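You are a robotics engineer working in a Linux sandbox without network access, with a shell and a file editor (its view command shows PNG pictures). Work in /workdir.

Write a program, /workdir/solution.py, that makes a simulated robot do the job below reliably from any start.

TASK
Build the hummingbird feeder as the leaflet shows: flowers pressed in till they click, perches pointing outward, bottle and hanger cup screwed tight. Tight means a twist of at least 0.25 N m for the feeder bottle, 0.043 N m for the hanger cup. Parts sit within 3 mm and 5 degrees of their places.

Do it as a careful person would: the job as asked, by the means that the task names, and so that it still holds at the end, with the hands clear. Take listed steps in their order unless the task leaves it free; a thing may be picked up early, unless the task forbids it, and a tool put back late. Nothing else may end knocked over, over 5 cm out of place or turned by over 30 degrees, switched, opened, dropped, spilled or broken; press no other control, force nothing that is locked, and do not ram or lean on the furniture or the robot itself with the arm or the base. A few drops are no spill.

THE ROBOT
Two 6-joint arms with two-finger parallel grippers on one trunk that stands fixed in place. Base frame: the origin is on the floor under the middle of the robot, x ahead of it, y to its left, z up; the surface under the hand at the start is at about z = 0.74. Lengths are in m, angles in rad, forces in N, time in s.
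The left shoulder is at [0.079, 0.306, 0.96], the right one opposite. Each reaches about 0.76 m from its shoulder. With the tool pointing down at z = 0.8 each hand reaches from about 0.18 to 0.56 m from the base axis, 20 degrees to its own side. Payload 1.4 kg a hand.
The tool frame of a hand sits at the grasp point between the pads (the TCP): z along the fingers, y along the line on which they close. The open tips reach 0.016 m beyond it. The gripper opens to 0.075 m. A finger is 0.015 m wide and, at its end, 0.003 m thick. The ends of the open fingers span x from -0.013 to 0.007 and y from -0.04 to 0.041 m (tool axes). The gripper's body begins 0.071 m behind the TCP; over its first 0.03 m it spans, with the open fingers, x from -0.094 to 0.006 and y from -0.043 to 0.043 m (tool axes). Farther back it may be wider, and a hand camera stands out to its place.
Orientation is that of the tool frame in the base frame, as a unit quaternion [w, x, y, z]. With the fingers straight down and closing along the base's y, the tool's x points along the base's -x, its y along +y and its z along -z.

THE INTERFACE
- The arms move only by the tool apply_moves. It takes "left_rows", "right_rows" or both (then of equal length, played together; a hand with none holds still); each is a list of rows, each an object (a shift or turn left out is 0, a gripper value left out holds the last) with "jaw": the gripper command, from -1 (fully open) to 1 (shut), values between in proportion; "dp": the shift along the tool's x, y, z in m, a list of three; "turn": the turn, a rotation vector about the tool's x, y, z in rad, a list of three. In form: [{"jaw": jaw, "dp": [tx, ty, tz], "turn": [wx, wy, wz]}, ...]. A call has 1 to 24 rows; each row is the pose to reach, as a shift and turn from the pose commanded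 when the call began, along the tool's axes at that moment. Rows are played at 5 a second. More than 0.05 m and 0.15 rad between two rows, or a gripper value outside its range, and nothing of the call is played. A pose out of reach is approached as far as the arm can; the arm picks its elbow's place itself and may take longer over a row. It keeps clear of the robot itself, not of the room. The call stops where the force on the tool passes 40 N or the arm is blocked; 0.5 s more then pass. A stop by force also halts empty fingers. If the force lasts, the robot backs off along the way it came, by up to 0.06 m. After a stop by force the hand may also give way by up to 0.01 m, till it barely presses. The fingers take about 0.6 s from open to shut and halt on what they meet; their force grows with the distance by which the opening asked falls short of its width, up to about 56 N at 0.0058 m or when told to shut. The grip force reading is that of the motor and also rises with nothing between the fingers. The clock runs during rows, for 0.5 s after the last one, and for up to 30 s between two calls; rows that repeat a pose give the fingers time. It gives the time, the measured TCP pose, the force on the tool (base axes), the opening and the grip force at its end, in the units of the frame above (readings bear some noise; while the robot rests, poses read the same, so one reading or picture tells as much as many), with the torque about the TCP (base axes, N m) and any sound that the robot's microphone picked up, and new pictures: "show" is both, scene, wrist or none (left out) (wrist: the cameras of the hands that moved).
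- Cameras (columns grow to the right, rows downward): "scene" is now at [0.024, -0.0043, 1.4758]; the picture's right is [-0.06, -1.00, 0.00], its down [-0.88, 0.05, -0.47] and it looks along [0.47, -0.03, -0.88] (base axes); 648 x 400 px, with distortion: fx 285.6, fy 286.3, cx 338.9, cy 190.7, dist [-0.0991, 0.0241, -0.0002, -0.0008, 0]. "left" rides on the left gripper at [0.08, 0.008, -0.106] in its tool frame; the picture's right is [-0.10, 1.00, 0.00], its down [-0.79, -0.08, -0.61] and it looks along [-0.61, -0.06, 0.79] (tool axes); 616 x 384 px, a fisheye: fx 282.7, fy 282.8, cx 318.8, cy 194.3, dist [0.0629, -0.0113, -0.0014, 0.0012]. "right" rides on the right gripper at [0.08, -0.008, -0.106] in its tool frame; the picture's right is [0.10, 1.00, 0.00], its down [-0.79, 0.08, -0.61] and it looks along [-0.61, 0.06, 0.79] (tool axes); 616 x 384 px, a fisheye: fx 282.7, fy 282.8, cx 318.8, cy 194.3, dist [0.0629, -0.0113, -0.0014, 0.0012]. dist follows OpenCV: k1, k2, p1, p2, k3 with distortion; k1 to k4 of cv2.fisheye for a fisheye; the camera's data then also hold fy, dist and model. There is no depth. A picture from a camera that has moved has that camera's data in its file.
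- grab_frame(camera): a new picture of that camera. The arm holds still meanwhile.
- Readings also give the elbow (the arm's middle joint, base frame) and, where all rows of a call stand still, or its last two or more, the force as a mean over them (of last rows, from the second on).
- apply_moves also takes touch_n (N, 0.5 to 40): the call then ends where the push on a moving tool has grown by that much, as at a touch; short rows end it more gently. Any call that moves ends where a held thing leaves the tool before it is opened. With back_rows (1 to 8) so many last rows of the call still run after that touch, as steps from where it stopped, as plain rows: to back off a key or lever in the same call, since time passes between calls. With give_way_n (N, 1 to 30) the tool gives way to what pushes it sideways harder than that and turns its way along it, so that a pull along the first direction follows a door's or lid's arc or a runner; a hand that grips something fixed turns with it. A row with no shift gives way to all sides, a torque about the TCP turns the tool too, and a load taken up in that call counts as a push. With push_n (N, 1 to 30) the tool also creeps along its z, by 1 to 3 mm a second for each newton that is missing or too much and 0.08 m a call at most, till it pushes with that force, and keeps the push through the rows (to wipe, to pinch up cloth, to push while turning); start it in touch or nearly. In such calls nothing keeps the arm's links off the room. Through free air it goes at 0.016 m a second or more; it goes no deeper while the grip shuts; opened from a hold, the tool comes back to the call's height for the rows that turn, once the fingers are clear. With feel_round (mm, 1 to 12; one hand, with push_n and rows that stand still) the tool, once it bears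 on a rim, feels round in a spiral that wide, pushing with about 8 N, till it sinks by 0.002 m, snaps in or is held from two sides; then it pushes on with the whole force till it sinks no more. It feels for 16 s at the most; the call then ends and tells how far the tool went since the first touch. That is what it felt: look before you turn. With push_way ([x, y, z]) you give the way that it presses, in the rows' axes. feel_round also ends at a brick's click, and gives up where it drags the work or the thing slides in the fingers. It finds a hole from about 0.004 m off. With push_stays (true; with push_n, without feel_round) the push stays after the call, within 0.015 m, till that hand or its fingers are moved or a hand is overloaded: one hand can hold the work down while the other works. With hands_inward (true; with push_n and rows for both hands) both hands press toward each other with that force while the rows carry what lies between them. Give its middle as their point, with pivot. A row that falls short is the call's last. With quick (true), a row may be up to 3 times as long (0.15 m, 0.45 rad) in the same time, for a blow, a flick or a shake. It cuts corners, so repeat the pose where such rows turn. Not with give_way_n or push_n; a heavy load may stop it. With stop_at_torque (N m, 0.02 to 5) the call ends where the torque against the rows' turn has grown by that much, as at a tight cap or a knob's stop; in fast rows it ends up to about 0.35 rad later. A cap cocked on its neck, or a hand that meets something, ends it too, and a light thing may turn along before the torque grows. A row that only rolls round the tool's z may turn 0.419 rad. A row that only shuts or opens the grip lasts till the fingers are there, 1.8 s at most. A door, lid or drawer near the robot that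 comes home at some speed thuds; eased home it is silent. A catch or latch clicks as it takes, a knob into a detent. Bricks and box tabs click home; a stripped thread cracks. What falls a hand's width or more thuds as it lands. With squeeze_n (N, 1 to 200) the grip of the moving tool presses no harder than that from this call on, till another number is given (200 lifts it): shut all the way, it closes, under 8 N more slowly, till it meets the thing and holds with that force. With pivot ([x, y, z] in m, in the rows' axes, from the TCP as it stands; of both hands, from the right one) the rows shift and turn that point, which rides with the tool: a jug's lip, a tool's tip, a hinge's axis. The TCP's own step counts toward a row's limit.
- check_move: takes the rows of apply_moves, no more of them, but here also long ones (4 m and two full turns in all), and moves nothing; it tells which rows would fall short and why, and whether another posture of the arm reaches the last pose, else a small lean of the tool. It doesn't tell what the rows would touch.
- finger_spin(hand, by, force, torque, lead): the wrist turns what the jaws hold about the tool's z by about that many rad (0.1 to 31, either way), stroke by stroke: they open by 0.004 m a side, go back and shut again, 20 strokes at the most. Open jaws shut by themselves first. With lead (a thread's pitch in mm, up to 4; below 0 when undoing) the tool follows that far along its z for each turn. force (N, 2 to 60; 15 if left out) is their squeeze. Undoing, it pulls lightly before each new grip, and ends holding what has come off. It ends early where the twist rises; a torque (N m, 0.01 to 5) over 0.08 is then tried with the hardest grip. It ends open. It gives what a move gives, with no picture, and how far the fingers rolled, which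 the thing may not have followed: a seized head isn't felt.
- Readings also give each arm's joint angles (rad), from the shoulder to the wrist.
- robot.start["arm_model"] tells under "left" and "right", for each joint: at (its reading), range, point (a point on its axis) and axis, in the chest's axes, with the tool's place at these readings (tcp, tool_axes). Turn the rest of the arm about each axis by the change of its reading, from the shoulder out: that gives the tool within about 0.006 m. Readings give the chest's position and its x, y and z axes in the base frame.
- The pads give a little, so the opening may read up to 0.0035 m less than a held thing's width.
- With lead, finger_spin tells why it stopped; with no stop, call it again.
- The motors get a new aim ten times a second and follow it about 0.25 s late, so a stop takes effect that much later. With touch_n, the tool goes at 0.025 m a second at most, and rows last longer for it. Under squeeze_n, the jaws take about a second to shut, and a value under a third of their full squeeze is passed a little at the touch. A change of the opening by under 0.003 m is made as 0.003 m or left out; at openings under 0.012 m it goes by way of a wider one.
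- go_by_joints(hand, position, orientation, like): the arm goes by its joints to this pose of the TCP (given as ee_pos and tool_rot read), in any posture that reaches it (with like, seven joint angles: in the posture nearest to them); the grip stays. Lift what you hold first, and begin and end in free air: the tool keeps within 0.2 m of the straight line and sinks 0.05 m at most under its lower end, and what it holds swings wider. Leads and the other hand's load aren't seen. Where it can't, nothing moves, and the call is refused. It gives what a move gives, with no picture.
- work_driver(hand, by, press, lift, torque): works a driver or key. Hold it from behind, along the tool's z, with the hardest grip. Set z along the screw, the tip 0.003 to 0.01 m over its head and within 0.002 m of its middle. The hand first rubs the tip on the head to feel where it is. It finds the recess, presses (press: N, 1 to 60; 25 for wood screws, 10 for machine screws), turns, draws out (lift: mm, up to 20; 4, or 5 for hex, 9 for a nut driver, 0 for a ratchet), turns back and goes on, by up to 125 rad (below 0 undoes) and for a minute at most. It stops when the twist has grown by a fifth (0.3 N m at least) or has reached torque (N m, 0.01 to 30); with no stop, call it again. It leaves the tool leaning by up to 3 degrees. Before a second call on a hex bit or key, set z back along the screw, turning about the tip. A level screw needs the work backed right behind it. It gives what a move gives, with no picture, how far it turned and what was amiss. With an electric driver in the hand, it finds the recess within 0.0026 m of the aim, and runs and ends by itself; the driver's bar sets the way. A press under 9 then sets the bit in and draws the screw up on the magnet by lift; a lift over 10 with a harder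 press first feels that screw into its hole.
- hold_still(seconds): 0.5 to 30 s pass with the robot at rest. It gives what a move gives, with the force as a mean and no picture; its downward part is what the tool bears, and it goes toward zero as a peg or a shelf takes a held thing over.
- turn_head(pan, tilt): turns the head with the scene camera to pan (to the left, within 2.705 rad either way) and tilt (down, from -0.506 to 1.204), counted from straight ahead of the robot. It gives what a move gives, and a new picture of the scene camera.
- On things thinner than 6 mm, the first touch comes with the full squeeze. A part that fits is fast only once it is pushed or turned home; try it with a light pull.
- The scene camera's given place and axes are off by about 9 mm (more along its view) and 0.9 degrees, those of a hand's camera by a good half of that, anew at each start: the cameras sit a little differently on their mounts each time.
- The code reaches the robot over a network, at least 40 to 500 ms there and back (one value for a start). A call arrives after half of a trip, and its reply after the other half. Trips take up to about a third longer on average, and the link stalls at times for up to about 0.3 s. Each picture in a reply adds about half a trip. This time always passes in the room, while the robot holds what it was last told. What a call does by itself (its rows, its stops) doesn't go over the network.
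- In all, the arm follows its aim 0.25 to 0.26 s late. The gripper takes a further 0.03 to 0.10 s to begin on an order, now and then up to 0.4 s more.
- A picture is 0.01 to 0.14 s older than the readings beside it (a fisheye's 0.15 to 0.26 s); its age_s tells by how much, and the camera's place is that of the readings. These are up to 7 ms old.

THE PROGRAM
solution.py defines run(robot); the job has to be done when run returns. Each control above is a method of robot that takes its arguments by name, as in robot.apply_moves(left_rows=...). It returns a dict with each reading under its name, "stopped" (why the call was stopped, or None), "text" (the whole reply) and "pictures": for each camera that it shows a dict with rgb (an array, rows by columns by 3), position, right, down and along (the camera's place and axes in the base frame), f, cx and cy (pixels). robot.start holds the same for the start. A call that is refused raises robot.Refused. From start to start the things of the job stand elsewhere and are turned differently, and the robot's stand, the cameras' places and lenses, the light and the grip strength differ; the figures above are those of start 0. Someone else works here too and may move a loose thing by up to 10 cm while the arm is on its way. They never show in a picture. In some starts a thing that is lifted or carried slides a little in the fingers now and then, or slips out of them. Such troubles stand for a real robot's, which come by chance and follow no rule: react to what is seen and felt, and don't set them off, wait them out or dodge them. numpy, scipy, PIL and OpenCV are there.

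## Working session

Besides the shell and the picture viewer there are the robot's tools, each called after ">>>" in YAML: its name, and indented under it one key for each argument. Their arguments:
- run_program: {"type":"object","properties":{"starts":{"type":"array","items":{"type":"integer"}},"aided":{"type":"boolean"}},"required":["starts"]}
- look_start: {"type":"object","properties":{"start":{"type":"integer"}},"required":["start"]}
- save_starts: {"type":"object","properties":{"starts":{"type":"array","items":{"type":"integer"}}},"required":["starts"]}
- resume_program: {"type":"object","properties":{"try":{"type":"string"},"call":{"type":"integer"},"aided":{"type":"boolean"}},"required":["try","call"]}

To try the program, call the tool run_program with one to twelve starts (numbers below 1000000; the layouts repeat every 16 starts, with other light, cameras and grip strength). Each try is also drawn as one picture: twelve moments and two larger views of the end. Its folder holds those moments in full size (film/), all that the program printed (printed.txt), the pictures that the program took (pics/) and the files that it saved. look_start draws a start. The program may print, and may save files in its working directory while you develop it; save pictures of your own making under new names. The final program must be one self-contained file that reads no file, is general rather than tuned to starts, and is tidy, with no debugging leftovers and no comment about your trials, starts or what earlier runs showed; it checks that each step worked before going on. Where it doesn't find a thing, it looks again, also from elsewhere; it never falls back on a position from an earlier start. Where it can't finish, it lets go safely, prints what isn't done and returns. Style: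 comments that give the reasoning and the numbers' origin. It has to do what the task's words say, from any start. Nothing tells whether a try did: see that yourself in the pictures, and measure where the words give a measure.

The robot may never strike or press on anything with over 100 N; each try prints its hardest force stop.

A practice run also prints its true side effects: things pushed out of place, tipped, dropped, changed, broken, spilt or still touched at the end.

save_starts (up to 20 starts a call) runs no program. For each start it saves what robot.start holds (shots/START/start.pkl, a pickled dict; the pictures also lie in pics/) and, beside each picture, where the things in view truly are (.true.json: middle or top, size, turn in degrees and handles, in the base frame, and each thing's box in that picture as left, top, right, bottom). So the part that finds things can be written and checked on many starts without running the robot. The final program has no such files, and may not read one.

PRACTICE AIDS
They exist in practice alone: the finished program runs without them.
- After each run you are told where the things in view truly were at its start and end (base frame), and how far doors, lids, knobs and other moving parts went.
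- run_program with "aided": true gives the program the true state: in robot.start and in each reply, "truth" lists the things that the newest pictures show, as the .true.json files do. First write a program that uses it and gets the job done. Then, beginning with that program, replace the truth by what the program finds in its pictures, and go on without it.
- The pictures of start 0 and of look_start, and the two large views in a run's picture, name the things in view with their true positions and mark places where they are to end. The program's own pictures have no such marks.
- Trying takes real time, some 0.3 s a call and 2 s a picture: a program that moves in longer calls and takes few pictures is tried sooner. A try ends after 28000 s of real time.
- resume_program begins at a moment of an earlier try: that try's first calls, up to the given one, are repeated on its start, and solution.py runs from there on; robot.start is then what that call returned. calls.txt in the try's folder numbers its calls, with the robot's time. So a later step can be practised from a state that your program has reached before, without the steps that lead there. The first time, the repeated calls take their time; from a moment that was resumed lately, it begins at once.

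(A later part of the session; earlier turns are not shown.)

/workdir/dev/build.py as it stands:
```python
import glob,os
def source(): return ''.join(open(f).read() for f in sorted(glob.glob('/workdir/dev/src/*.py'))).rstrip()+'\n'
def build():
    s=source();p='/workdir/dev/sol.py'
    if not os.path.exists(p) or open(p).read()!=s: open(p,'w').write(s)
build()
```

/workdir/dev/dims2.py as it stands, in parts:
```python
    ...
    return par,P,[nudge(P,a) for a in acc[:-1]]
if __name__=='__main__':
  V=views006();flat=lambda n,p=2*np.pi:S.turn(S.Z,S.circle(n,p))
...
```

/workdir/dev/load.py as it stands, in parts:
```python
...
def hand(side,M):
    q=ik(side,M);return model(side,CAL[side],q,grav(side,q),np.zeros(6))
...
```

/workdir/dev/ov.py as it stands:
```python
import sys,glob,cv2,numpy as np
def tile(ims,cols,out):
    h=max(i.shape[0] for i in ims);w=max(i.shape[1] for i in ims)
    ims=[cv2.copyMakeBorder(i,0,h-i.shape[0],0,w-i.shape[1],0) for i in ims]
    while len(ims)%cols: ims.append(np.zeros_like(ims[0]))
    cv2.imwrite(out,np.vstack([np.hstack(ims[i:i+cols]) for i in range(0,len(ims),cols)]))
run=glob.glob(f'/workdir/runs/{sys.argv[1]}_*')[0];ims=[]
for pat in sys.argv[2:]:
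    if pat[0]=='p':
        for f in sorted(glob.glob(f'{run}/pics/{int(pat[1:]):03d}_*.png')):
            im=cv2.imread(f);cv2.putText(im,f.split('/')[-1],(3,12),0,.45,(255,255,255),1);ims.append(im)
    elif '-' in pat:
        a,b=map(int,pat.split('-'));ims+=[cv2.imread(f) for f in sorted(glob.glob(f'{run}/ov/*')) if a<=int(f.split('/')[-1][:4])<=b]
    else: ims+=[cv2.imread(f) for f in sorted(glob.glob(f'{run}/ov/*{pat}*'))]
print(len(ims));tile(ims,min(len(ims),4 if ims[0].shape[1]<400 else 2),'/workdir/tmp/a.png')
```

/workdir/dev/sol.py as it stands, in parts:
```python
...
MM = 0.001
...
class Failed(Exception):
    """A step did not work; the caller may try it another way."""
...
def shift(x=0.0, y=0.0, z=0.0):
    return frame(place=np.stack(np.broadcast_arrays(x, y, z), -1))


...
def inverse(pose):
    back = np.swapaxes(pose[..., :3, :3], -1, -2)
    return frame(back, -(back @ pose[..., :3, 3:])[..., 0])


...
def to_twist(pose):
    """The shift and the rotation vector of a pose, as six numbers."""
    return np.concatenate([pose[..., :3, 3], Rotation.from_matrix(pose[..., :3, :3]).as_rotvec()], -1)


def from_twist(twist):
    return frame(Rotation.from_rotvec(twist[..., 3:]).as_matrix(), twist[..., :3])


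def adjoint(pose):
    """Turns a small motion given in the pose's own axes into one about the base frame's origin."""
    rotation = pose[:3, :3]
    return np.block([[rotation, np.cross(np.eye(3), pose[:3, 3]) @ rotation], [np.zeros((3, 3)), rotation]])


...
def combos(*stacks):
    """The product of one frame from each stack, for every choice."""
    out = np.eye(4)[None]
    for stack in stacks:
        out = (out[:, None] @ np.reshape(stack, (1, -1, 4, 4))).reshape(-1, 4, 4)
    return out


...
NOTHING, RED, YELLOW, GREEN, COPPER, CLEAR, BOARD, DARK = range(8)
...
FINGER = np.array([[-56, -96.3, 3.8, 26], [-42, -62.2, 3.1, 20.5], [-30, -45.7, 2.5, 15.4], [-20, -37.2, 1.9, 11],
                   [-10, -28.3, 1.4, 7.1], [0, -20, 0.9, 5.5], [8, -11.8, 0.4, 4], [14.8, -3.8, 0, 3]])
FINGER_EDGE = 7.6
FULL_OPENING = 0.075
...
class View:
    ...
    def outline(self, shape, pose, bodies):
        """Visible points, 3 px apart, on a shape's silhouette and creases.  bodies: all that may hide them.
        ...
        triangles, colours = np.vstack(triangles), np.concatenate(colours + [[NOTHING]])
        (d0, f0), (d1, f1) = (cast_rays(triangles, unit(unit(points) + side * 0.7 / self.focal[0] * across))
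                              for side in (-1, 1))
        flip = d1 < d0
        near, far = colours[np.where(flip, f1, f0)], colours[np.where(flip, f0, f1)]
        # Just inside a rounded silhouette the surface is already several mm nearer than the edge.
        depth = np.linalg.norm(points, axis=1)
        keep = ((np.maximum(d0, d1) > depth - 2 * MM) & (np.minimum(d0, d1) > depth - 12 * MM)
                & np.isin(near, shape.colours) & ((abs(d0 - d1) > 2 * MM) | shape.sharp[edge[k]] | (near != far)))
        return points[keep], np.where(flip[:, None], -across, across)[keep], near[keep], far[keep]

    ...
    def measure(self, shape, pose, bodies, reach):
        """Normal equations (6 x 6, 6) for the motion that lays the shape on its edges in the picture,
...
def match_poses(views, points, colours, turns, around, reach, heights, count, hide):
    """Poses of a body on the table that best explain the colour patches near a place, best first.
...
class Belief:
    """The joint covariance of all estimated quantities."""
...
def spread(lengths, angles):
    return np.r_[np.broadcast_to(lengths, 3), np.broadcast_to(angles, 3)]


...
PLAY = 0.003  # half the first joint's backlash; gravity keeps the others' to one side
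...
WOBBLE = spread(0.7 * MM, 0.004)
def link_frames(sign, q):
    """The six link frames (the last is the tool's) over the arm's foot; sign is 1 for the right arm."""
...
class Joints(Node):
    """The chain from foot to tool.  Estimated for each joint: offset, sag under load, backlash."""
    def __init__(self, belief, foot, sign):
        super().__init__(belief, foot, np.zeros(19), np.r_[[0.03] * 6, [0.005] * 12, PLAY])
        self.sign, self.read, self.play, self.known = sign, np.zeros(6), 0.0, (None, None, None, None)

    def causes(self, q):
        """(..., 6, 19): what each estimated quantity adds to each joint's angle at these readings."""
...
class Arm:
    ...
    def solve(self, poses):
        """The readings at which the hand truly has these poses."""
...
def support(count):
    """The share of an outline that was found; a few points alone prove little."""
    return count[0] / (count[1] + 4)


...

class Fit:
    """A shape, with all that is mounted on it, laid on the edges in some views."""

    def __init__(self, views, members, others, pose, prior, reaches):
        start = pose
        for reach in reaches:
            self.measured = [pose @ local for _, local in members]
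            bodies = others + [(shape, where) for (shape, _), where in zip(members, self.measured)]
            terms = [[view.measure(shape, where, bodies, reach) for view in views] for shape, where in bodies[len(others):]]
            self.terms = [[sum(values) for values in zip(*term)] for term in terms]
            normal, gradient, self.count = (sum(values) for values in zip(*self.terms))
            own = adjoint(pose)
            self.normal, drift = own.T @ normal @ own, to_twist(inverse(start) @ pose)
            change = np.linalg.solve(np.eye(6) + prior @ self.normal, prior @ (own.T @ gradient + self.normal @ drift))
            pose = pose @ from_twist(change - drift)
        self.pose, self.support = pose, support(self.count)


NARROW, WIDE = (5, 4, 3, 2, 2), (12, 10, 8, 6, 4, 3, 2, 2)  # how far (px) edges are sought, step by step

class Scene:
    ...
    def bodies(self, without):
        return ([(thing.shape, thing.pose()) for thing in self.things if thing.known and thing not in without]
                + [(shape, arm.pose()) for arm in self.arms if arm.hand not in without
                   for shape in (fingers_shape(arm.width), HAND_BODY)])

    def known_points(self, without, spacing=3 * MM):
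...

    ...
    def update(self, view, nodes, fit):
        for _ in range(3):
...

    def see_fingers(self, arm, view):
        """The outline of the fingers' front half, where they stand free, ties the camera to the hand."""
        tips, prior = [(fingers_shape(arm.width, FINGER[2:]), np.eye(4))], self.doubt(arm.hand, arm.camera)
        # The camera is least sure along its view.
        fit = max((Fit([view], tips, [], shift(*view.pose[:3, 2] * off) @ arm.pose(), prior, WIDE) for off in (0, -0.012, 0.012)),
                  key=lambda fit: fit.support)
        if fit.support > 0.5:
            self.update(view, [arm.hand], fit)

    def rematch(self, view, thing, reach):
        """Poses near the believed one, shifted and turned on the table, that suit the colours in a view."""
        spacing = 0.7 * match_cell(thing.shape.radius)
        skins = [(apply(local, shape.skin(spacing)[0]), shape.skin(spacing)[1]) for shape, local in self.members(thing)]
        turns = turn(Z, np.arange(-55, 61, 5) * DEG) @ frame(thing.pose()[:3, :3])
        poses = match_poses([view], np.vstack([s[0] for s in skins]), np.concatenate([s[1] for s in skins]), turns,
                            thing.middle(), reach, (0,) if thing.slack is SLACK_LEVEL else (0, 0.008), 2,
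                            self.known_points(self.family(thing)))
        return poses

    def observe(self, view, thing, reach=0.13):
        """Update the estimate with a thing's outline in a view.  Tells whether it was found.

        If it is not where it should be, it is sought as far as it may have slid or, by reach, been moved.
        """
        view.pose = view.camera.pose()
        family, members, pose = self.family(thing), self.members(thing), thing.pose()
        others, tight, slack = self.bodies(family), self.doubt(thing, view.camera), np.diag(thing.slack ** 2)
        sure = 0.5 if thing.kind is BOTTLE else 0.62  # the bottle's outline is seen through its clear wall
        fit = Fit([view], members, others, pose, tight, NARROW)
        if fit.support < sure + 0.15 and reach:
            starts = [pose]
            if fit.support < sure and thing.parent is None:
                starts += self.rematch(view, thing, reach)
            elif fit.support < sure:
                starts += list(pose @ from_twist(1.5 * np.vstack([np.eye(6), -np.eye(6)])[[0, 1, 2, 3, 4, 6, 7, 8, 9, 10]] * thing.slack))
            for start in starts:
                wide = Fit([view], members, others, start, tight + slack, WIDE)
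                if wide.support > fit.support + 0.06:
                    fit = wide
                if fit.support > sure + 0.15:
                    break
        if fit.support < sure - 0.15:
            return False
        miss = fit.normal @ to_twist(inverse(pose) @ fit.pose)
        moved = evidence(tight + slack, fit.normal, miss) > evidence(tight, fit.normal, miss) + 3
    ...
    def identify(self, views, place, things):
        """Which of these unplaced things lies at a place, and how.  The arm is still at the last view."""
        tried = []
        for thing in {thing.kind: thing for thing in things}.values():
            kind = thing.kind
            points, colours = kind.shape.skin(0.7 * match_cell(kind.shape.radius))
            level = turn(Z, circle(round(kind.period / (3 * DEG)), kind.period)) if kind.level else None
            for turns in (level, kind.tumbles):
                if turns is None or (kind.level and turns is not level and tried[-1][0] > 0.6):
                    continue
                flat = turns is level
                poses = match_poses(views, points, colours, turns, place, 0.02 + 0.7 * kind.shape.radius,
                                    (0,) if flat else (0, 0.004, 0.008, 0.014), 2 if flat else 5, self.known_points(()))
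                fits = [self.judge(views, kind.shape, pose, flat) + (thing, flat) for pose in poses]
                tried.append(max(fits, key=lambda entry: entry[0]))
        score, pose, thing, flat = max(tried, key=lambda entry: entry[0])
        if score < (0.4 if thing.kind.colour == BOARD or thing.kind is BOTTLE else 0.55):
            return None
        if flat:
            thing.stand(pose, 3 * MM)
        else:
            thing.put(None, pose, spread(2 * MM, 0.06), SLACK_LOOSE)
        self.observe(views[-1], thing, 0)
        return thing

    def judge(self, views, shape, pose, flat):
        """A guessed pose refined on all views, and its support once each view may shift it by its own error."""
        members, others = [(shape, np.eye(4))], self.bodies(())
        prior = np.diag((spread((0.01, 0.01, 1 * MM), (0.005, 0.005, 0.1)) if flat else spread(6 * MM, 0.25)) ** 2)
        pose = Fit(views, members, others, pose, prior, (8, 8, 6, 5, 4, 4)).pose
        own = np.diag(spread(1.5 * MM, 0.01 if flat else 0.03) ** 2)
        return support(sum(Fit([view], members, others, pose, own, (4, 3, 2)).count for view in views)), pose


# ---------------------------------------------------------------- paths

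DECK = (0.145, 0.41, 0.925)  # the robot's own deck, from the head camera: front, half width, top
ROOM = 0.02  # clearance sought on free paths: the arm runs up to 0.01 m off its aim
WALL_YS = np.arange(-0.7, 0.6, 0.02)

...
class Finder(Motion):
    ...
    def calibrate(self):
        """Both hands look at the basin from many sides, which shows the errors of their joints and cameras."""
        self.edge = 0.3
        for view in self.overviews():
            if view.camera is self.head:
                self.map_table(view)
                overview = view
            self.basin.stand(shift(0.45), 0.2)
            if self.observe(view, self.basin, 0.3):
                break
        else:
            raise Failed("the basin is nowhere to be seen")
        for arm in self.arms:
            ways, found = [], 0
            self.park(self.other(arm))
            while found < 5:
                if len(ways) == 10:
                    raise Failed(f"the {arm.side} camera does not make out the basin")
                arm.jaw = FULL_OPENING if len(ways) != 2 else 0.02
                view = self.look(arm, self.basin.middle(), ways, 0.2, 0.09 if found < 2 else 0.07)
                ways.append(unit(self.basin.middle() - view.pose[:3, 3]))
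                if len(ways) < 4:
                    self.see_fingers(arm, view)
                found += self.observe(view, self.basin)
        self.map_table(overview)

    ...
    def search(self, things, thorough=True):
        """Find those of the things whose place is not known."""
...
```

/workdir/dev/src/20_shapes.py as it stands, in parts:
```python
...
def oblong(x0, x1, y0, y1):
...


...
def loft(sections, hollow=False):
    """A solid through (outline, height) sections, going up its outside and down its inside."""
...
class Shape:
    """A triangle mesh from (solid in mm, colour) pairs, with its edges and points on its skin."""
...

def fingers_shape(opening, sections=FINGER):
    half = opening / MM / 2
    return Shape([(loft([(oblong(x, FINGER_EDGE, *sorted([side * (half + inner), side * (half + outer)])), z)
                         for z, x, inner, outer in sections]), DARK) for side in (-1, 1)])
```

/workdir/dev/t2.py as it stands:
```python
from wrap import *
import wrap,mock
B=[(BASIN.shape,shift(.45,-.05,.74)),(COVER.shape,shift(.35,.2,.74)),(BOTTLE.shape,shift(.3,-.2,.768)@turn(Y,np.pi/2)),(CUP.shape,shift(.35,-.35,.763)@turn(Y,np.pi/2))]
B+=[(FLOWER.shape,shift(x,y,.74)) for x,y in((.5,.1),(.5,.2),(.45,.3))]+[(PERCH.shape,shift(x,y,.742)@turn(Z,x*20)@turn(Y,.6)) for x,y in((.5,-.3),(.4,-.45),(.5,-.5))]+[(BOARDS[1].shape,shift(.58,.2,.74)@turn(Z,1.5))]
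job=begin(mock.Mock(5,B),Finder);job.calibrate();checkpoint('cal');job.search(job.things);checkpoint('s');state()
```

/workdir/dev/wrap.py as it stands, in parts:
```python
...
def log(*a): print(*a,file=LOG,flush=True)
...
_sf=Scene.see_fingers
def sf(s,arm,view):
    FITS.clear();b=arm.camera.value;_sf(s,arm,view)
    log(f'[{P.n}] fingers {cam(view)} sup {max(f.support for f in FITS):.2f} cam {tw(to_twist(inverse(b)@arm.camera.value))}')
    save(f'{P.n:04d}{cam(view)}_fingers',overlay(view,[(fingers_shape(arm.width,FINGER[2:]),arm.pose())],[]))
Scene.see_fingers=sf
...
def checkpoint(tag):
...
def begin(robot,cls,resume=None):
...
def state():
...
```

>>> run_program:
  starts: [5,7]

```text
start 5: the program ran to its end; ended at 310 s after 129 calls; force stops 0; side effects: none; picture: runs/012_start5/film.png
truly, at the start (base frame, m): feeder basin middle [0.417, -0.17, 0.76], turned -90.0 degrees; feeder cover middle [0.274, 0.066, 0.749], turned 124.0 degrees; feeder perch middle [0.44, -0.293, 0.75], turned -40.0 degrees; feeder perch middle [0.389, -0.544, 0.747], turned 87.0 degrees; feeder perch middle [0.485, -0.41, 0.751], turned 160.0 degrees; feeder flower middle [0.274, -0.065, 0.752], turned -139.0 degrees; feeder flower middle [0.498, 0.204, 0.752], turned -34.0 degrees; feeder flower middle [0.386, 0.08, 0.752], turned 31.0 degrees; feeder bottle middle [0.29, -0.201, 0.768], turned 42.0 degrees; hanger cup middle [0.261, -0.406, 0.763], turned -107.0 degrees; bottle rack middle [0.33, -0.36, 0.755], turned -90.0 degrees; perch board middle [0.455, -0.43, 0.755], turned -90.0 degrees; flower board middle [0.465, 0.119, 0.752], turned -85.0 degrees; water filter leaflet middle [0.631, -0.39, 0.873], turned 90.0 degrees; feeder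 leaflet middle [0.629, 0.05, 0.873], turned -90.0 degrees
truly, at the end (base frame, m): feeder basin middle [0.417, -0.17, 0.76], turned -90.0 degrees; feeder cover middle [0.274, 0.066, 0.749], turned 124.0 degrees; feeder perch middle [0.44, -0.293, 0.75], turned -40.0 degrees; feeder perch middle [0.389, -0.544, 0.747], turned 87.0 degrees; feeder perch middle [0.485, -0.41, 0.751], turned 160.0 degrees; feeder flower middle [0.274, -0.065, 0.752], turned -139.0 degrees; feeder flower middle [0.498, 0.204, 0.752], turned -34.0 degrees; feeder flower middle [0.386, 0.08, 0.752], turned 31.0 degrees; feeder bottle middle [0.29, -0.201, 0.768], turned 42.0 degrees; hanger cup middle [0.261, -0.406, 0.763], turned -107.0 degrees; bottle rack middle [0.33, -0.36, 0.755], turned -90.0 degrees; perch board middle [0.455, -0.43, 0.755], turned -90.0 degrees; water filter leaflet middle [0.631, -0.39, 0.873], turned 90.0 degrees; new diaphragm middle [0.36, -0.83, 0.749], turned -90.0 degrees

start 7: the program ran to its end; ended at 373 s after 169 calls; force stops 0; side effects: none; picture: runs/012_start7/film.png
truly, at the start (base frame, m): feeder basin middle [0.475, 0.03, 0.76], turned -91.0 degrees; feeder cover middle [0.402, 0.311, 0.749], turned -42.0 degrees; feeder perch middle [0.551, -0.126, 0.755], turned 151.0 degrees; feeder perch middle [0.551, -0.259, 0.755], turned 124.0 degrees; feeder perch middle [0.554, -0.395, 0.747], turned -71.0 degrees; feeder flower middle [0.468, 0.187, 0.752], turned 139.0 degrees; feeder flower middle [0.514, 0.364, 0.752], turned 28.0 degrees; feeder flower middle [0.408, 0.132, 0.752], turned -102.0 degrees; feeder bottle middle [0.345, -0.261, 0.768], turned 66.0 degrees; hanger cup middle [0.429, -0.304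, 0.763], turned 86.0 degrees; new diaphragm middle [0.46, -0.63, 0.749], turned -90.0 degrees; flower board middle [0.56, 0.29, 0.752], turned -90.0 degrees; bottle rack middle [0.43, -0.16, 0.755], turned -90.0 degrees
truly, at the end (base frame, m): feeder basin middle [0.475, 0.03, 0.76], turned -91.0 degrees; feeder cover middle [0.402, 0.311, 0.749], turned -42.0 degrees; feeder perch middle [0.551, -0.126, 0.755], turned 151.0 degrees; feeder perch middle [0.551, -0.259, 0.755], turned 124.0 degrees; feeder perch middle [0.554, -0.395, 0.747], turned -71.0 degrees; feeder flower middle [0.468, 0.187, 0.752], turned 139.0 degrees; feeder flower middle [0.514, 0.364, 0.752], turned 28.0 degrees; feeder flower middle [0.408, 0.132, 0.752], turned -102.0 degrees; feeder bottle middle [0.345, -0.261, 0.768], turned 66.0 degrees; hanger cup middle [0.429, -0.304, 0.763], turned 86.0 degrees; perch board middle [0.555, -0.23, 0.755], turned -90.0 degrees; bottle rack middle [0.43, -0.16, 0.755], turned -90.0 degrees; water filter leaflet middle [0.731, -0.19, 0.873], turned 90.0 degrees; flower board middle [0.56, 0.29, 0.752], turned -90.0 degrees; valve leaflet middle [0.729, -0.63, 0.873], turned -90.0 degrees
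```

```bash
cd /workdir; for s in 5 7; do grep -E "fingers|IDENT|FAIL|Error|NO|^   (bas|cov|cup)" runs/012_start$s/log.txt | grep -v "n 0 rel"| cut -c1-130 ; done
```

```text
[8] fingers L sup 0.54 cam [-4.1 -2.2 -11.4 mm 0.1 -0.1 0.5 deg]
[11] fingers L sup 0.50 cam [0.0 0.0 0.0 mm 0.0 0.0 0.0 deg]
[14] fingers L sup 0.53 cam [0.5 -0.2 -0.1 mm -0.1 -0.2 0.1 deg]
[25] fingers R sup 0.55 cam [-0.9 1.3 13.8 mm -0.3 -0.1 -0.1 deg]
[28] fingers R sup 0.48 cam [0.0 0.0 0.0 mm 0.0 0.0 0.0 deg]
[30] fingers R sup 0.46 cam [0.0 0.0 0.0 mm 0.0 0.0 0.0 deg]
[45] IDENT at [0.249 0.061] -> None [0.38 0.44 0.52 0.51 0.48 0.45 0.24] 0.9s
[52] IDENT at [ 0.276 -0.206] -> None [0.11 0.1  0.17 0.17 0.14 0.16 0.16] 1.3s
[57] IDENT at [ 0.261 -0.401] -> cup(252.6 -378.9 22.7 | yaw -100.9 tilt 89.3) [0.78 0.68 0.43 0.38 0.45] 0.9s
   basin (409.1 -168.0 0.1 | yaw 60.1 tilt 0.1) mid [ 0.413 -0.161  0.76 ]
   cover unknown
   cup (252.6 -378.9 22.7 | yaw -100.9 tilt 89.3) mid [ 0.244 -0.406  0.763]
[62] fingers L sup 0.54 cam [-0.0 -0.0 -0.1 mm -0.0 0.0 -0.0 deg]
[76] fingers L sup 0.48 cam [0.0 0.0 0.0 mm 0.0 0.0 0.0 deg]
[91] fingers R sup 0.55 cam [0.0 -0.0 -0.1 mm -0.0 -0.0 -0.0 deg]
[103] fingers R sup 0.49 cam [0.0 0.0 0.0 mm 0.0 0.0 0.0 deg]
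[112] fingers R sup 0.46 cam [0.0 0.0 0.0 mm 0.0 0.0 0.0 deg]
[124] fingers R sup 0.39 cam [0.0 0.0 0.0 mm 0.0 0.0 0.0 deg]
   basin (410.5 -168.3 -0.1 | yaw 59.7 tilt 0.1) mid [ 0.415 -0.161  0.76 ]
   cover unknown
   cup (253.1 -378.9 23.6 | yaw -107.3 tilt 89.3) mid [ 0.245 -0.406  0.764]
[6] fingers L sup 0.60 cam [2.3 -3.5 1.3 mm -0.5 0.4 0.1 deg]
[9] fingers L sup 0.60 cam [-0.5 -0.4 -0.0 mm -0.2 0.2 -0.0 deg]
[12] fingers L sup 0.45 cam [0.0 0.0 0.0 mm 0.0 0.0 0.0 deg]
[22] fingers R sup 0.33 cam [0.0 0.0 0.0 mm 0.0 0.0 0.0 deg]
[24] fingers R sup 0.23 cam [0.0 0.0 0.0 mm 0.0 0.0 0.0 deg]
[26] fingers R sup 0.20 cam [0.0 0.0 0.0 mm 0.0 0.0 0.0 deg]
[39] IDENT at [0.389 0.31 ] -> cover(395.2 321.0 0.2 | yaw -11.2 tilt 0.1) [0.83 0.83] 0.2s
[44] IDENT at [ 0.44  -0.308] -> cup(433.8 -324.9 24.2 | yaw 18.1 tilt 89.6) [0.76 0.67 0.39 0.43 0.61] 0.9s
   basin (481.1 39.4 0.5 | yaw 60.3 tilt 0.1) mid [0.485 0.047 0.76 ]
   cover (395.1 321.1 0.2 | yaw -11.2 tilt 0.1) mid [0.395 0.321 0.749]
   cup (433.8 -324.9 24.2 | yaw 18.1 tilt 89.6) mid [ 0.435 -0.296  0.764]
[47] fingers L sup 0.59 cam [-0.0 -0.1 -0.0 mm -0.1 0.0 -0.0 deg]
[59] fingers L sup 0.43 cam [0.0 0.0 0.0 mm 0.0 0.0 0.0 deg]
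[75] fingers L sup 0.36 cam [0.0 0.0 0.0 mm 0.0 0.0 0.0 deg]
[87] fingers L sup 0.41 cam [0.0 0.0 0.0 mm 0.0 0.0 0.0 deg]
[101] fingers R sup 0.40 cam [0.0 0.0 0.0 mm 0.0 0.0 0.0 deg]
[116] fingers R sup 0.32 cam [0.0 0.0 0.0 mm 0.0 0.0 0.0 deg]
[129] fingers R sup 0.51 cam [0.7 -1.0 -0.8 mm -0.1 -0.1 0.1 deg]
[137] fingers R sup 0.51 cam [-0.0 0.0 -0.3 mm -0.0 0.0 -0.0 deg]
[150] fingers R sup 0.24 cam [0.0 0.0 0.0 mm 0.0 0.0 0.0 deg]
[163] fingers R sup 0.53 cam [-0.1 0.0 -0.2 mm -0.0 0.0 -0.0 deg]
   basin (481.9 41.2 0.0 | yaw 60.6 tilt 0.1) mid [0.486 0.048 0.76 ]
   cover (395.1 322.8 0.4 | yaw -11.0 tilt 0.2) mid [0.395 0.323 0.749]
   cup (433.6 -324.7 25.0 | yaw -19.7 tilt 90.4) mid [ 0.435 -0.296  0.765]
```

```bash
cd /workdir; sed -i "s|run=glob.glob(f'/workdir/runs/{sys.argv\[1\]}_\*')\[0\]|run=glob.glob('/workdir/runs/'+sys.argv[1].replace(':','_start')+('' if ':' in sys.argv[1] else '_*'))[0]|" dev/ov.py; python dev/ov.py 012:7 0022R_f 0026R_f 0075L_f 0150R_f; cp tmp/a.png tmp/b.png;  python dev/ov.py 012:5 p43 p45 p50 p52; ls runs/012_start5/pics | sed -n 20,44p | tr '\n' ' '
cat > dev/batch.py <<'E'
import sys,pickle,numpy as np;sys.path.insert(0,'/workdir/dev')
import build
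from sol import *
from scipy.optimize import least_squares
np.set_printoptions(precision=2,suppress=True,linewidth=200)
def load(f):
    R=[];h=open(f,'rb')
    while True:
        try: R.append(pickle.load(h))
        except EOFError: return R
def fit(run,feat,wob=WOBBLE,verbose=True,names=('basin','cover','cup')):
    R=[r for r in load(f'/workdir/runs/{run}/rec.pkl') if r['thing'] in names and r['sup']>.65]
    ths=sorted({r['thing'] for r in R});T0={r['thing']:r['world'] for r in R};M0={r['side']:r['mount'] for r in R}
    for r in R:
        r['sg']=1 if r['side']=='right' else -1;r['F'],sig=feat(r)
        A=adjoint(inverse(M0[r['side']]@r['rel']));r['W']=np.linalg.cholesky(np.linalg.inv(np.linalg.inv(r['H']+np.eye(6))+A@np.diag(wob**2)@A.T)).T
    nf=len(sig);n=nf+12
    pri=np.r_[np.tile(np.r_[sig,spread(.002,(.02,.02,.001)),spread(.002,.005)],2),np.concatenate([spread((.02,.02,.001),(.003,.003,.1)) if t!='cup' else spread(.02,.1) for t in ths])]
    def err(x,r):
        p=x[:n] if r['sg']<0 else x[n:2*n]
        C=shift(0.06,-0.3*r['sg'],0.92)@from_twist(p[nf:nf+6])@link_frames(r['sg'],r['q']+r['F']@p[:nf])[5]@M0[r['side']]@from_twist(p[nf+6:])
        k=2*n+6*ths.index(r['thing']);T=T0[r['thing']]@from_twist(x[k:k+6])
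        return to_twist(inverse(C@r['rel'])@T)
    f=lambda x:np.concatenate([r['W']@err(x,r) for r in R]+[x/pri])
    s=least_squares(f,np.zeros(len(pri)),x_scale=pri,max_nfev=6);x=s.x
    E=np.array([err(x,r) for r in R]);ev=-s.cost-.5*np.linalg.slogdet((s.jac*pri).T@(s.jac*pri))[1]+sum(np.log(np.diag(r['W'])).sum() for r in R)
    ok=np.array([r['thing']!='cup' for r in R])
    print(run,len(R),'ev %.1f'%ev,'chi %.2f'%(2*s.cost/6/len(R)),'rms',np.sqrt((E[ok]**2).mean(0))*1e3)
    if verbose:
        for p in (x[:n],x[n:2*n]): print('  ',p[:nf]*1e3,'|',p[nf:nf+6]*1e3,'|',p[nf+6:]*1e3)
    return R,E,x
def loads(r):
    J=Joints(Belief(),None,r['sg']);J.read=r['q'];J.play=r['play'];return J.causes(r['q'])
def base(r): return loads(r),np.r_[[0.03]*6,[0.005]*12,PLAY]
if __name__=='__main__':
    for run in sys.argv[1:]:
        R,E,x=fit(run,base)
        for r,e in sorted(zip(R,E),key=lambda t:-np.linalg.norm(t[0]['W']@t[1]))[:6]: print(r['n'],r['side'],r['thing'],r['q'],e*1e3,np.diag(loads(r)[:,6:12]))
E
OMP_NUM_THREADS=1 python dev/batch.py 012_start5 012_start7
```

```text
4
1
033_right.png 037_right.json 037_right.png 040_right.json 040_right.png 044_right.json 044_right.png 048_right.json 048_right.png 052_scene.json 052_scene.png 056_left.json 056_left.png 060_left.json 060_left.png 065_right.json 065_right.png 069_right.json 069_right.png 072_right.json 072_right.png 076_right.json 076_right.png 083_left.json 083_left.png 012_start5 39 ev 1292.7 chi 0.33 rms [0.55 0.55 0.5  1.83 1.27 1.5 ]
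   [ 16.62 -10.58  -4.95  22.87   4.89 -40.37   0.     0.17   2.97   2.99   0.87  -0.09  -0.    -0.29  -0.14   0.64  -1.62  -1.48   0.43] | [-0.28  0.54  0.27  9.59 -6.05 -0.02] | [ 0.42  0.35  2.18  0.76 -1.53 -0.08]
   [-19.19  -0.14   5.1   52.65 -25.17   7.21   0.     0.49   1.72   5.02   1.96  -0.08   0.    -0.     0.14   1.79   1.53  -1.42   3.06] | [ 0.33 -0.52  0.53 -7.63 -8.04 -0.02] | [-0.09  1.55  0.77  1.34 -0.12  0.18]
76 left basin [ 0.83  0.92  1.21  0.58  0.92 -1.45] [ 0.97 -1.47  1.93 -4.41  0.9   1.48] [ 0.   11.99  5.64  0.75  0.21  0.04]
122 right basin [ 0.71  0.84  1.36  1.26  1.88 -1.84] [ 0.52  1.53 -0.19 -0.57 -2.82  4.19] [ 0.   10.42  4.45 -0.32 -0.25 -0.04]
21 left basin [0.79 0.68 1.6  0.38 1.51 1.92] [ 1.56  0.57 -0.38  4.29 -1.32  0.54] [ 0.   10.53  5.52  0.88  0.12 -0.05]
62 left basin [ 0.9   1.1   0.81  0.59  1.47 -0.07] [-1.21  0.85  0.23 -0.5  -0.22  0.21] [ 0.   13.16  6.04  0.96  0.04 -0.  ]
8 left basin [0.77 0.78 1.39 0.29 1.28 0.21] [-1.33 -0.05 -0.13 -2.4   0.15 -2.66] [ 0.   11.45  5.83  1.    0.13 -0.04]
17 left basin [ 0.77  0.87  1.2   0.72  0.89 -1.55] [-0.91  0.26 -0.99  1.97 -0.77 -0.65] [ 0.   11.74  5.63  0.66  0.23  0.04]
012_start7 58 ev 1970.0 chi 0.18 rms [0.36 0.36 0.28 1.69 1.58 1.43]
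   [-34.33   9.38 -14.73  43.25  -7.78 -62.3   -0.     0.13   2.2    3.73   0.07  -0.02  -0.     0.26  -0.41   1.99   0.82  -0.28   2.77] | [ 0.57 -0.44 -1.17  9.64 -9.77  0.04] | [ 0.15  0.83  0.99 -0.46 -1.06  1.24]
   [ 29.36   6.17   1.19 -36.54  -1.9   14.56  -0.     0.77  -0.92   0.47  -1.33   0.01   0.     0.17   0.03   4.89   3.07   0.22   2.6 ] | [ -0.58   0.35   0.77  -2.62 -15.39   0.03] | [-0.16  1.14  0.64  0.91  0.16  0.7 ]
12 left basin [ 0.55  0.96  0.93  1.2   1.31 -1.49] [-0.19  0.68 -0.75  0.46 -2.61 -0.37] [ 0.   11.83  5.28  0.2   0.03  0.  ]
22 right basin [0.48 0.87 1.16 0.69 1.31 0.49] [-0.11 -0.28  0.06  6.58  1.51  2.88] [ 0.   11.78  5.68  0.68  0.17 -0.04]
47 left basin [ 0.44  0.57  1.84 -0.04  1.39  0.41] [ 0.7  -0.35  0.45 -1.01 -3.38  0.47] [ 0.    9.7   5.39  1.1   0.1  -0.04]
9 left basin [0.52 1.05 0.68 1.38 1.81 1.61] [-0.11  0.33 -0.27 -4.09  3.25 -2.67] [ 0.   12.18  5.24  0.18 -0.02 -0.  ]
26 right basin [0.87 0.81 1.38 0.69 2.24 1.67] [-0.22 -0.6   0.59 -0.08 -0.38  0.41] [ 0.   11.11  5.3   0.52 -0.23 -0.03]
160 right cover [ 1.01  1.23  0.63  0.61  1.3  -0.83] [ 0.84  0.03 -0.34  0.86 -0.55 -2.12] [ 0.   13.66  6.12  1.03  0.05  0.04]
```

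View /workdir/tmp/a.png

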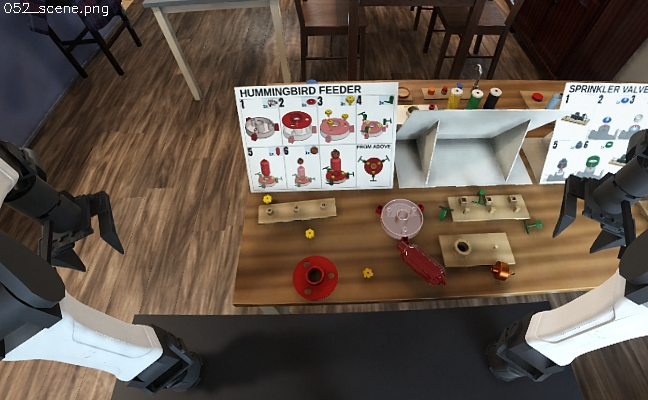

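View /workdir/tmp/b.png

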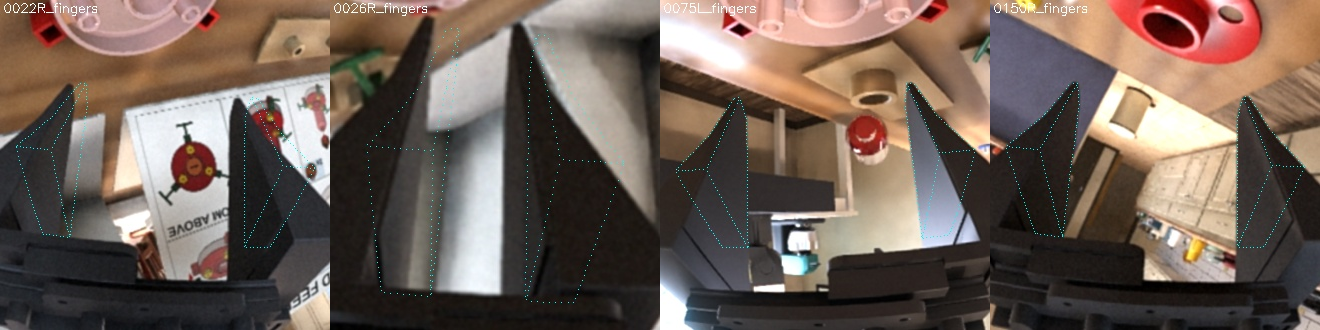

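```bash
cd /workdir/dev; cat > ed.py <<'E'
def sub(p,a,b):
    p=p if '/' in p or p.endswith('wrap.py') or p=='mock.py' else __import__('glob').glob(f'/workdir/dev/src/{p}*')[0]
    s=open(p).read();assert s.count(a)==1,(p,s.count(a),a);open(p,'w').write(s.replace(a,b))
def between(p,a,b,new):
    p=p if '/' in p else __import__('glob').glob(f'/workdir/dev/src/{p}*')[0]
    s=open(p).read();i=s.index(a);j=s.index(b,i+1) if b else len(s);open(p,'w').write(s[:i]+new+s[j:])
E
python - <<'E'
from ed import *
between('20','def fingers_shape',None,'''def fingers_shape(opening):
    half = opening / MM / 2
    shape = Shape([(loft([(oblong(x, FINGER_EDGE, *sorted([side * (half + inner), side * (half + outer)])), z)
                          for z, x, inner, outer in FINGER]), DARK) for side in (-1, 1)])
    # The rear half is seen against the equally dark gripper, so it has no outline.
    shape.colours[shape.vertices[shape.faces, 2].min(1) < -31 * MM] = NOTHING
    return shape


''')
sub('30','& np.isin(near, shape.colours) &','& np.isin(near, shape.colours) & (near != NOTHING)\n                &')
between('60','class Fit','NARROW, WIDE','''class Fit:
    """A shape, with all that is mounted on it, laid on its edges in a view."""

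    def __init__(self, view, members, others, pose, prior, reaches):
        start = pose
        for reach in reaches:
            self.measured = [pose @ local for _, local in members]
            own = [(shape, where) for (shape, _), where in zip(members, self.measured)]
            self.terms = [view.measure(shape, where, others + own, reach) for shape, where in own]
            normal, gradient, self.count = (sum(values) for values in zip(*self.terms))
            axes = adjoint(pose)
            self.normal, drift = axes.T @ normal @ axes, to_twist(inverse(start) @ pose)
            change = np.linalg.solve(np.eye(6) + prior @ self.normal, prior @ (axes.T @ gradient + self.normal @ drift))
            pose = pose @ from_twist(change - drift)
        self.pose, self.support = pose, support(self.count)


''')
between('60','    def see_fingers','    def rematch','''    def see_fingers(self, arm, view):
        """The fingers' outline ties the camera to the hand.  Tells whether it was found."""
        fingers, prior = [(fingers_shape(arm.width), np.eye(4))], self.doubt(arm.hand, arm.camera)
        # The camera may be farther off its place than edges are sought, most of all along its view.
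        starts = view.pose @ combos(shift([0, -0.006, 0.006]), shift(y=[0, -0.006, 0.006]), shift(z=[0, -0.012, 0.012]))
        fit = max((Fit(view, fingers, [], start @ inverse(view.pose) @ arm.pose(), prior, (8, 6, 4, 3, 2, 2)) for start in starts),
                  key=lambda fit: fit.support)
        if fit.support > 0.55:
            self.update(view, [arm.hand], fit)
        return fit.support > 0.55

''')
sub('60','Fit([view], members, others, pose, tight, NARROW)','Fit(view, members, others, pose, tight, NARROW)')
sub('60','Fit([view], members, others, start,','Fit(view, members, others, start,')
sub('60','''                poses = match_poses(views, points, colours, turns, place, 0.02 + 0.7 * kind.shape.radius,
                                    (0,) if flat else (0, 0.004, 0.008, 0.014), 2 if flat else 5, self.known_points(()))
''','''                # Both views together tell most, but only where the arm's error is the same in both.
                poses = [pose for some, heights in ((views, (0, 0.005, 0.01)), (views[:1], (0,)), (views[1:], (0,)))
                         for pose in match_poses(some, points, colours, turns, place, 0.02 + 0.7 * kind.shape.radius,
                                                 (0,) if flat else heights, 2 if flat else 4, self.known_points(()))]
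''')
between('60','    def judge',None,'''    def judge(self, views, shape, pose, flat):
        """A guessed pose refined on the views in turn, each of which may be off by its own error; and its support."""
        members, others, counts = [(shape, np.eye(4))], self.bodies(()), []
        doubt = prior = np.diag((spread((0.01, 0.01, 2 * MM), (0.005, 0.005, 0.1)) if flat else spread(8 * MM, 0.25)) ** 2)
        for view, reaches in zip(views * 2, (WIDE, WIDE, WIDE[2:], WIDE[2:])):
            fit = Fit(view, members, others, pose, doubt, reaches)
            doubt = np.linalg.inv(np.linalg.inv(prior) + fit.normal) + np.diag(spread(2.5 * MM, 0.01) ** 2)
            pose, counts = fit.pose, counts + [fit.count]
            if len(counts) == 2 and max(map(support, counts)) < 0.3:
                break
        return support(sum(counts[-2:])), pose


''')
sub('50','''        super().__init__(belief, foot, np.zeros(19), np.r_[[0.03] * 6, [0.005] * 12, PLAY])
''','''        # Offsets (rad), sag (rad / N m), backlash (rad) and the first joint's play, from fits to many views.
        usual = np.r_[np.zeros(6), 0, 0.4, 1.2, 3, 2, 2, 0, 0, 0, 2, 1, 0, 2.5] * 1e-3
        super().__init__(belief, foot, usual, np.r_[25, 15, 15, 35, 25, 35, 0, 0.5, 1.2, 2.5, 2.5, 2.5, 0, 0, 0, 2, 2, 1.5, 1.2] * 1e-3)
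''')
sub('75','''            ways, found = [], 0
''','''            ways, found, fingers = [], 0, 0
''')
sub('75','''            while found < 5:
                if len(ways) == 10:
                    raise Failed(f"the {arm.side} camera does not make out the basin")
                arm.jaw = FULL_OPENING if len(ways) != 2 else 0.02
''','''            while found < 5 or fingers < 3:
                if len(ways) == 12:
                    raise Failed(f"the {arm.side} camera does not make out the basin and its own fingers")
                arm.jaw = 0.02 if fingers == 1 else FULL_OPENING
''')
sub('75','''                if len(ways) < 4:
                    self.see_fingers(arm, view)
''','''                if fingers < 3:
                    fingers += self.see_fingers(arm, view)
''')
sub('wrap.py','_sf(s,arm,view)\n','ok=_sf(s,arm,view)\n')
sub('wrap.py','''[(fingers_shape(arm.width,FINGER[2:]),arm.pose())],[]))''','''[(fingers_shape(arm.width),arm.pose())],[]));return ok''')
E
sed -n 1,14p ../runs/012_start5/calls.txt | tr '\n' ';'
cat > ../solution.py <<'E'
import sys; sys.path.insert(0,'/workdir/dev')
from wrap import *
import wrap
def run(robot):
    job=begin(robot,Finder)
    try:
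        job.calibrate(); checkpoint('cal')
        job.search(job.things); checkpoint('survey'); state()
        log(job.edge,job.wall)
    except Exception:
        log(traceback.format_exc()); print('EXC')
E
cd ../tmp/m;  rm -rf log.txt ov; time OMP_NUM_THREADS=1 python ../../dev/t2.py; grep -E "IDENT|fing" log.txt | cut -c1-170
```

```text
1 3.2 s apply_moves;2 6.3 s apply_moves;3 9.0 s apply_moves;4 10.2 s turn_head;5 14.0 s apply_moves;6 17.4 s apply_moves;7 20.6 s apply_moves;8 20.8 s grab_frame;9 24.3 s apply_moves;10 27.1 s apply_moves;11 27.2 s grab_frame;12 30.5 s apply_moves;13 33.4 s apply_moves;14 33.5 s grab_frame;[7] fingers L sup 0.96 cam [-0.0 -0.2 -1.3 mm -0.3 0.0 0.1 deg]
[10] fingers L sup 0.93 cam [0.1 -0.1 -0.0 mm -0.0 -0.0 -0.0 deg]
[12] fingers L sup 0.95 cam [-0.0 -0.1 -0.0 mm -0.0 0.0 -0.0 deg]
[22] fingers R sup 0.96 cam [0.1 0.2 -1.3 mm -0.1 -0.0 -0.0 deg]
[25] fingers R sup 0.93 cam [-0.1 -0.2 0.0 mm -0.1 0.0 -0.0 deg]
[27] fingers R sup 0.96 cam [0.0 0.0 -0.0 mm 0.0 -0.0 -0.0 deg]
[40] IDENT at [0.339 0.19 ] -> cover(350.8 197.0 0.3 | yaw 119.6 tilt 0.1) [0.79 0.78 0.78 0.79 0.79 0.78 0.11 0.09 0.08 0.05 0.23 0.03 0.06 0.06 0.08 0.04 0.1  0.1 ] 2.4
[45] IDENT at [ 0.378 -0.2  ] -> bottle(299.7 -199.5 29.2 | yaw 100.1 tilt 90.1) [0.63 0.83 0.32 0.45 0.6  0.82 0.32 0.16 0.83 0.55 0.35 0.09] 2.1s
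[50] IDENT at [ 0.375 -0.35 ] -> cup(348.4 -347.7 24.5 | yaw 130.6 tilt 90.4) [0.93 0.85 0.84 0.33 0.92 0.85 0.84 0.4  0.84 0.93 0.85 0.27] 2.4s
[54] IDENT at [0.456 0.301] -> flower8(449.9 295.1 3.4 | yaw -179.7 tilt 1.0) [0.92 0.92 0.49 0.92 0.5  0.92 0.56 0.41 0.92 0.24 0.41 0.55] 1.0s
[59] IDENT at [0.507 0.199] -> flower6(499.0 200.9 2.9 | yaw 0.0 tilt 0.4) [0.92 0.9  0.47 0.91 0.46 0.5  0.47 0.53 0.92 0.91 0.25 0.9 ] 0.8s
[63] IDENT at [0.504 0.1  ] -> flower4(495.8 98.5 3.5 | yaw -0.1 tilt 0.3) [0.93 0.47 0.91 0.4  0.93 0.36 0.46 0.5  0.49 0.93 0.47 0.44] 0.9s
[68] IDENT at [ 0.483 -0.503] -> perch9(501.5 -493.6 3.2 | yaw -146.7 tilt 34.2) [0.88 0.35 0.23 0.85 0.88 0.26 0.52 0.87 0.87 0.35 0.14 0.2 ] 2.7s
[75] IDENT at [ 0.483 -0.305] -> perch7(498.3 -297.0 1.5 | yaw -147.5 tilt 32.8) [0.86 0.44 0.77 0.86 0.86 0.32 0.31 0.65 0.86 0.47 0.8  0.36] 2.8s
[80] IDENT at [ 0.396 -0.425] -> perch5(400.1 -447.6 4.1 | yaw 98.4 tilt 34.1) [0.9  0.4  0.9  0.89 0.9  0.89 0.41 0.42 0.9  0.43 0.1  0.21] 2.7s
[86] IDENT at [0.57  0.142] -> flowerB(578.5 200.3 1.0 | yaw 85.7 tilt 0.1) [0.32 0.3  0.06 0.05 0.32 0.3  0.56 0.05 0.52 0.55 0.55 0.11 0.29 0.25 0.09 0.1  0.25 0.29] 2.
real	0m30.185s
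user	0m29.355s
sys	0m0.334s
```

>>> run_program:
  starts: [8,12]

```text
start 8: the program ran to its end; ended at 291 s after 117 calls; force stops 0; side effects: none; picture: runs/013_start8/film.png
truly, at the start (base frame, m): feeder basin middle [0.36, 0.009, 0.76], turned -95.0 degrees; feeder cover middle [0.265, 0.178, 0.749], turned -83.0 degrees; feeder perch middle [0.396, -0.25, 0.763], turned -15.0 degrees; feeder perch middle [0.255, -0.398, 0.747], turned 49.0 degrees; feeder perch middle [0.387, -0.17, 0.763], turned -13.0 degrees; feeder flower middle [0.283, 0.27, 0.752], turned 92.0 degrees; feeder flower middle [0.336, 0.201, 0.752], turned 170.0 degrees; feeder flower middle [0.187, 0.082, 0.752], turned 134.0 degrees; feeder bottle middle [0.184, -0.175, 0.768], turned -1.0 degrees; hanger cup middle [0.259, -0.213, 0.771], turned 122.0 degrees; bottle rack middle [0.25, -0.21, 0.755], turned -100.0 degrees; perch board middle [0.404, -0.266, 0.755], turned -78.0 degrees; water filter leaflet middle [0.581, -0.24, 0.873], turned 90.0 degrees; flower board middle [0.385, 0.239, 0.752], turned -95.0 degrees; feeder leaflet middle [0.564, 0.2, 0.873], turned -92.0 degrees
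truly, at the end (base frame, m): feeder basin middle [0.36, 0.009, 0.76], turned -95.0 degrees; feeder cover middle [0.265, 0.178, 0.749], turned -83.0 degrees; feeder perch middle [0.396, -0.25, 0.763], turned -15.0 degrees; feeder perch middle [0.255, -0.398, 0.747], turned 49.0 degrees; feeder perch middle [0.387, -0.17, 0.763], turned -13.0 degrees; feeder flower middle [0.283, 0.27, 0.752], turned 92.0 degrees; feeder flower middle [0.336, 0.201, 0.752], turned 170.0 degrees; feeder flower middle [0.187, 0.082, 0.752], turned 134.0 degrees; feeder bottle middle [0.184, -0.175, 0.768], turned -1.0 degrees; hanger cup middle [0.259, -0.213, 0.771], turned 122.0 degrees; perch board middle [0.404, -0.266, 0.755], turned -78.0 degrees; bottle rack middle [0.25, -0.21, 0.755], turned -100.0 degrees; water filter leaflet middle [0.589, -0.236, 0.873], turned 89.0 degrees; flower board middle [0.385, 0.239, 0.752], turned -95.0 degrees; sediment cartridge middle [0.815, -0.265, 0.785], turned 90.0 degrees; mineral cartridge middle [0.805, -0.335, 0.785], turned 90.0 degrees

start 12: the program ran to its end; ended at 287 s after 107 calls; force stops 0; side effects: none; picture: runs/013_start12/film.png
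truly, at the start (base frame, m): feeder basin middle [0.584, -0.025, 0.76], turned -93.0 degrees; feeder cover middle [0.49, 0.142, 0.749], turned -96.0 degrees; feeder perch middle [0.431, -0.034, 0.747], turned -175.0 degrees; feeder perch middle [0.644, -0.4, 0.757], turned 80.0 degrees; feeder perch middle [0.461, -0.42, 0.747], turned -9.0 degrees; feeder flower middle [0.387, 0.056, 0.752], turned -141.0 degrees; feeder flower middle [0.49, 0.253, 0.752], turned -15.0 degrees; feeder flower middle [0.541, 0.249, 0.752], turned -65.0 degrees; feeder bottle middle [0.383, -0.2, 0.768], turned -79.0 degrees; hanger cup middle [0.513, -0.279, 0.771], turned 106.0 degrees; bottle rack middle [0.475, -0.243, 0.755], turned -76.0 degrees; perch board middle [0.6, -0.305, 0.755], turned -90.0 degrees
truly, at the end (base frame, m): feeder basin middle [0.584, -0.025, 0.76], turned -93.0 degrees; feeder cover middle [0.49, 0.142, 0.749], turned -96.0 degrees; feeder perch middle [0.431, -0.034, 0.747], turned -175.0 degrees; feeder perch middle [0.644, -0.4, 0.757], turned 80.0 degrees; feeder perch middle [0.461, -0.42, 0.747], turned -9.0 degrees; feeder flower middle [0.387, 0.056, 0.752], turned -141.0 degrees; feeder flower middle [0.49, 0.253, 0.752], turned -15.0 degrees; feeder flower middle [0.541, 0.249, 0.752], turned -65.0 degrees; feeder bottle middle [0.383, -0.2, 0.768], turned -79.0 degrees; hanger cup middle [0.513, -0.279, 0.771], turned 106.0 degrees; bottle rack middle [0.475, -0.243, 0.755], turned -76.0 degrees; perch board middle [0.6, -0.305, 0.755], turned -90.0 degrees; flower board middle [0.61, 0.24, 0.752], turned -90.0 degrees; water filter leaflet middle [0.781, -0.24, 0.873], turned 90.0 degrees
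```

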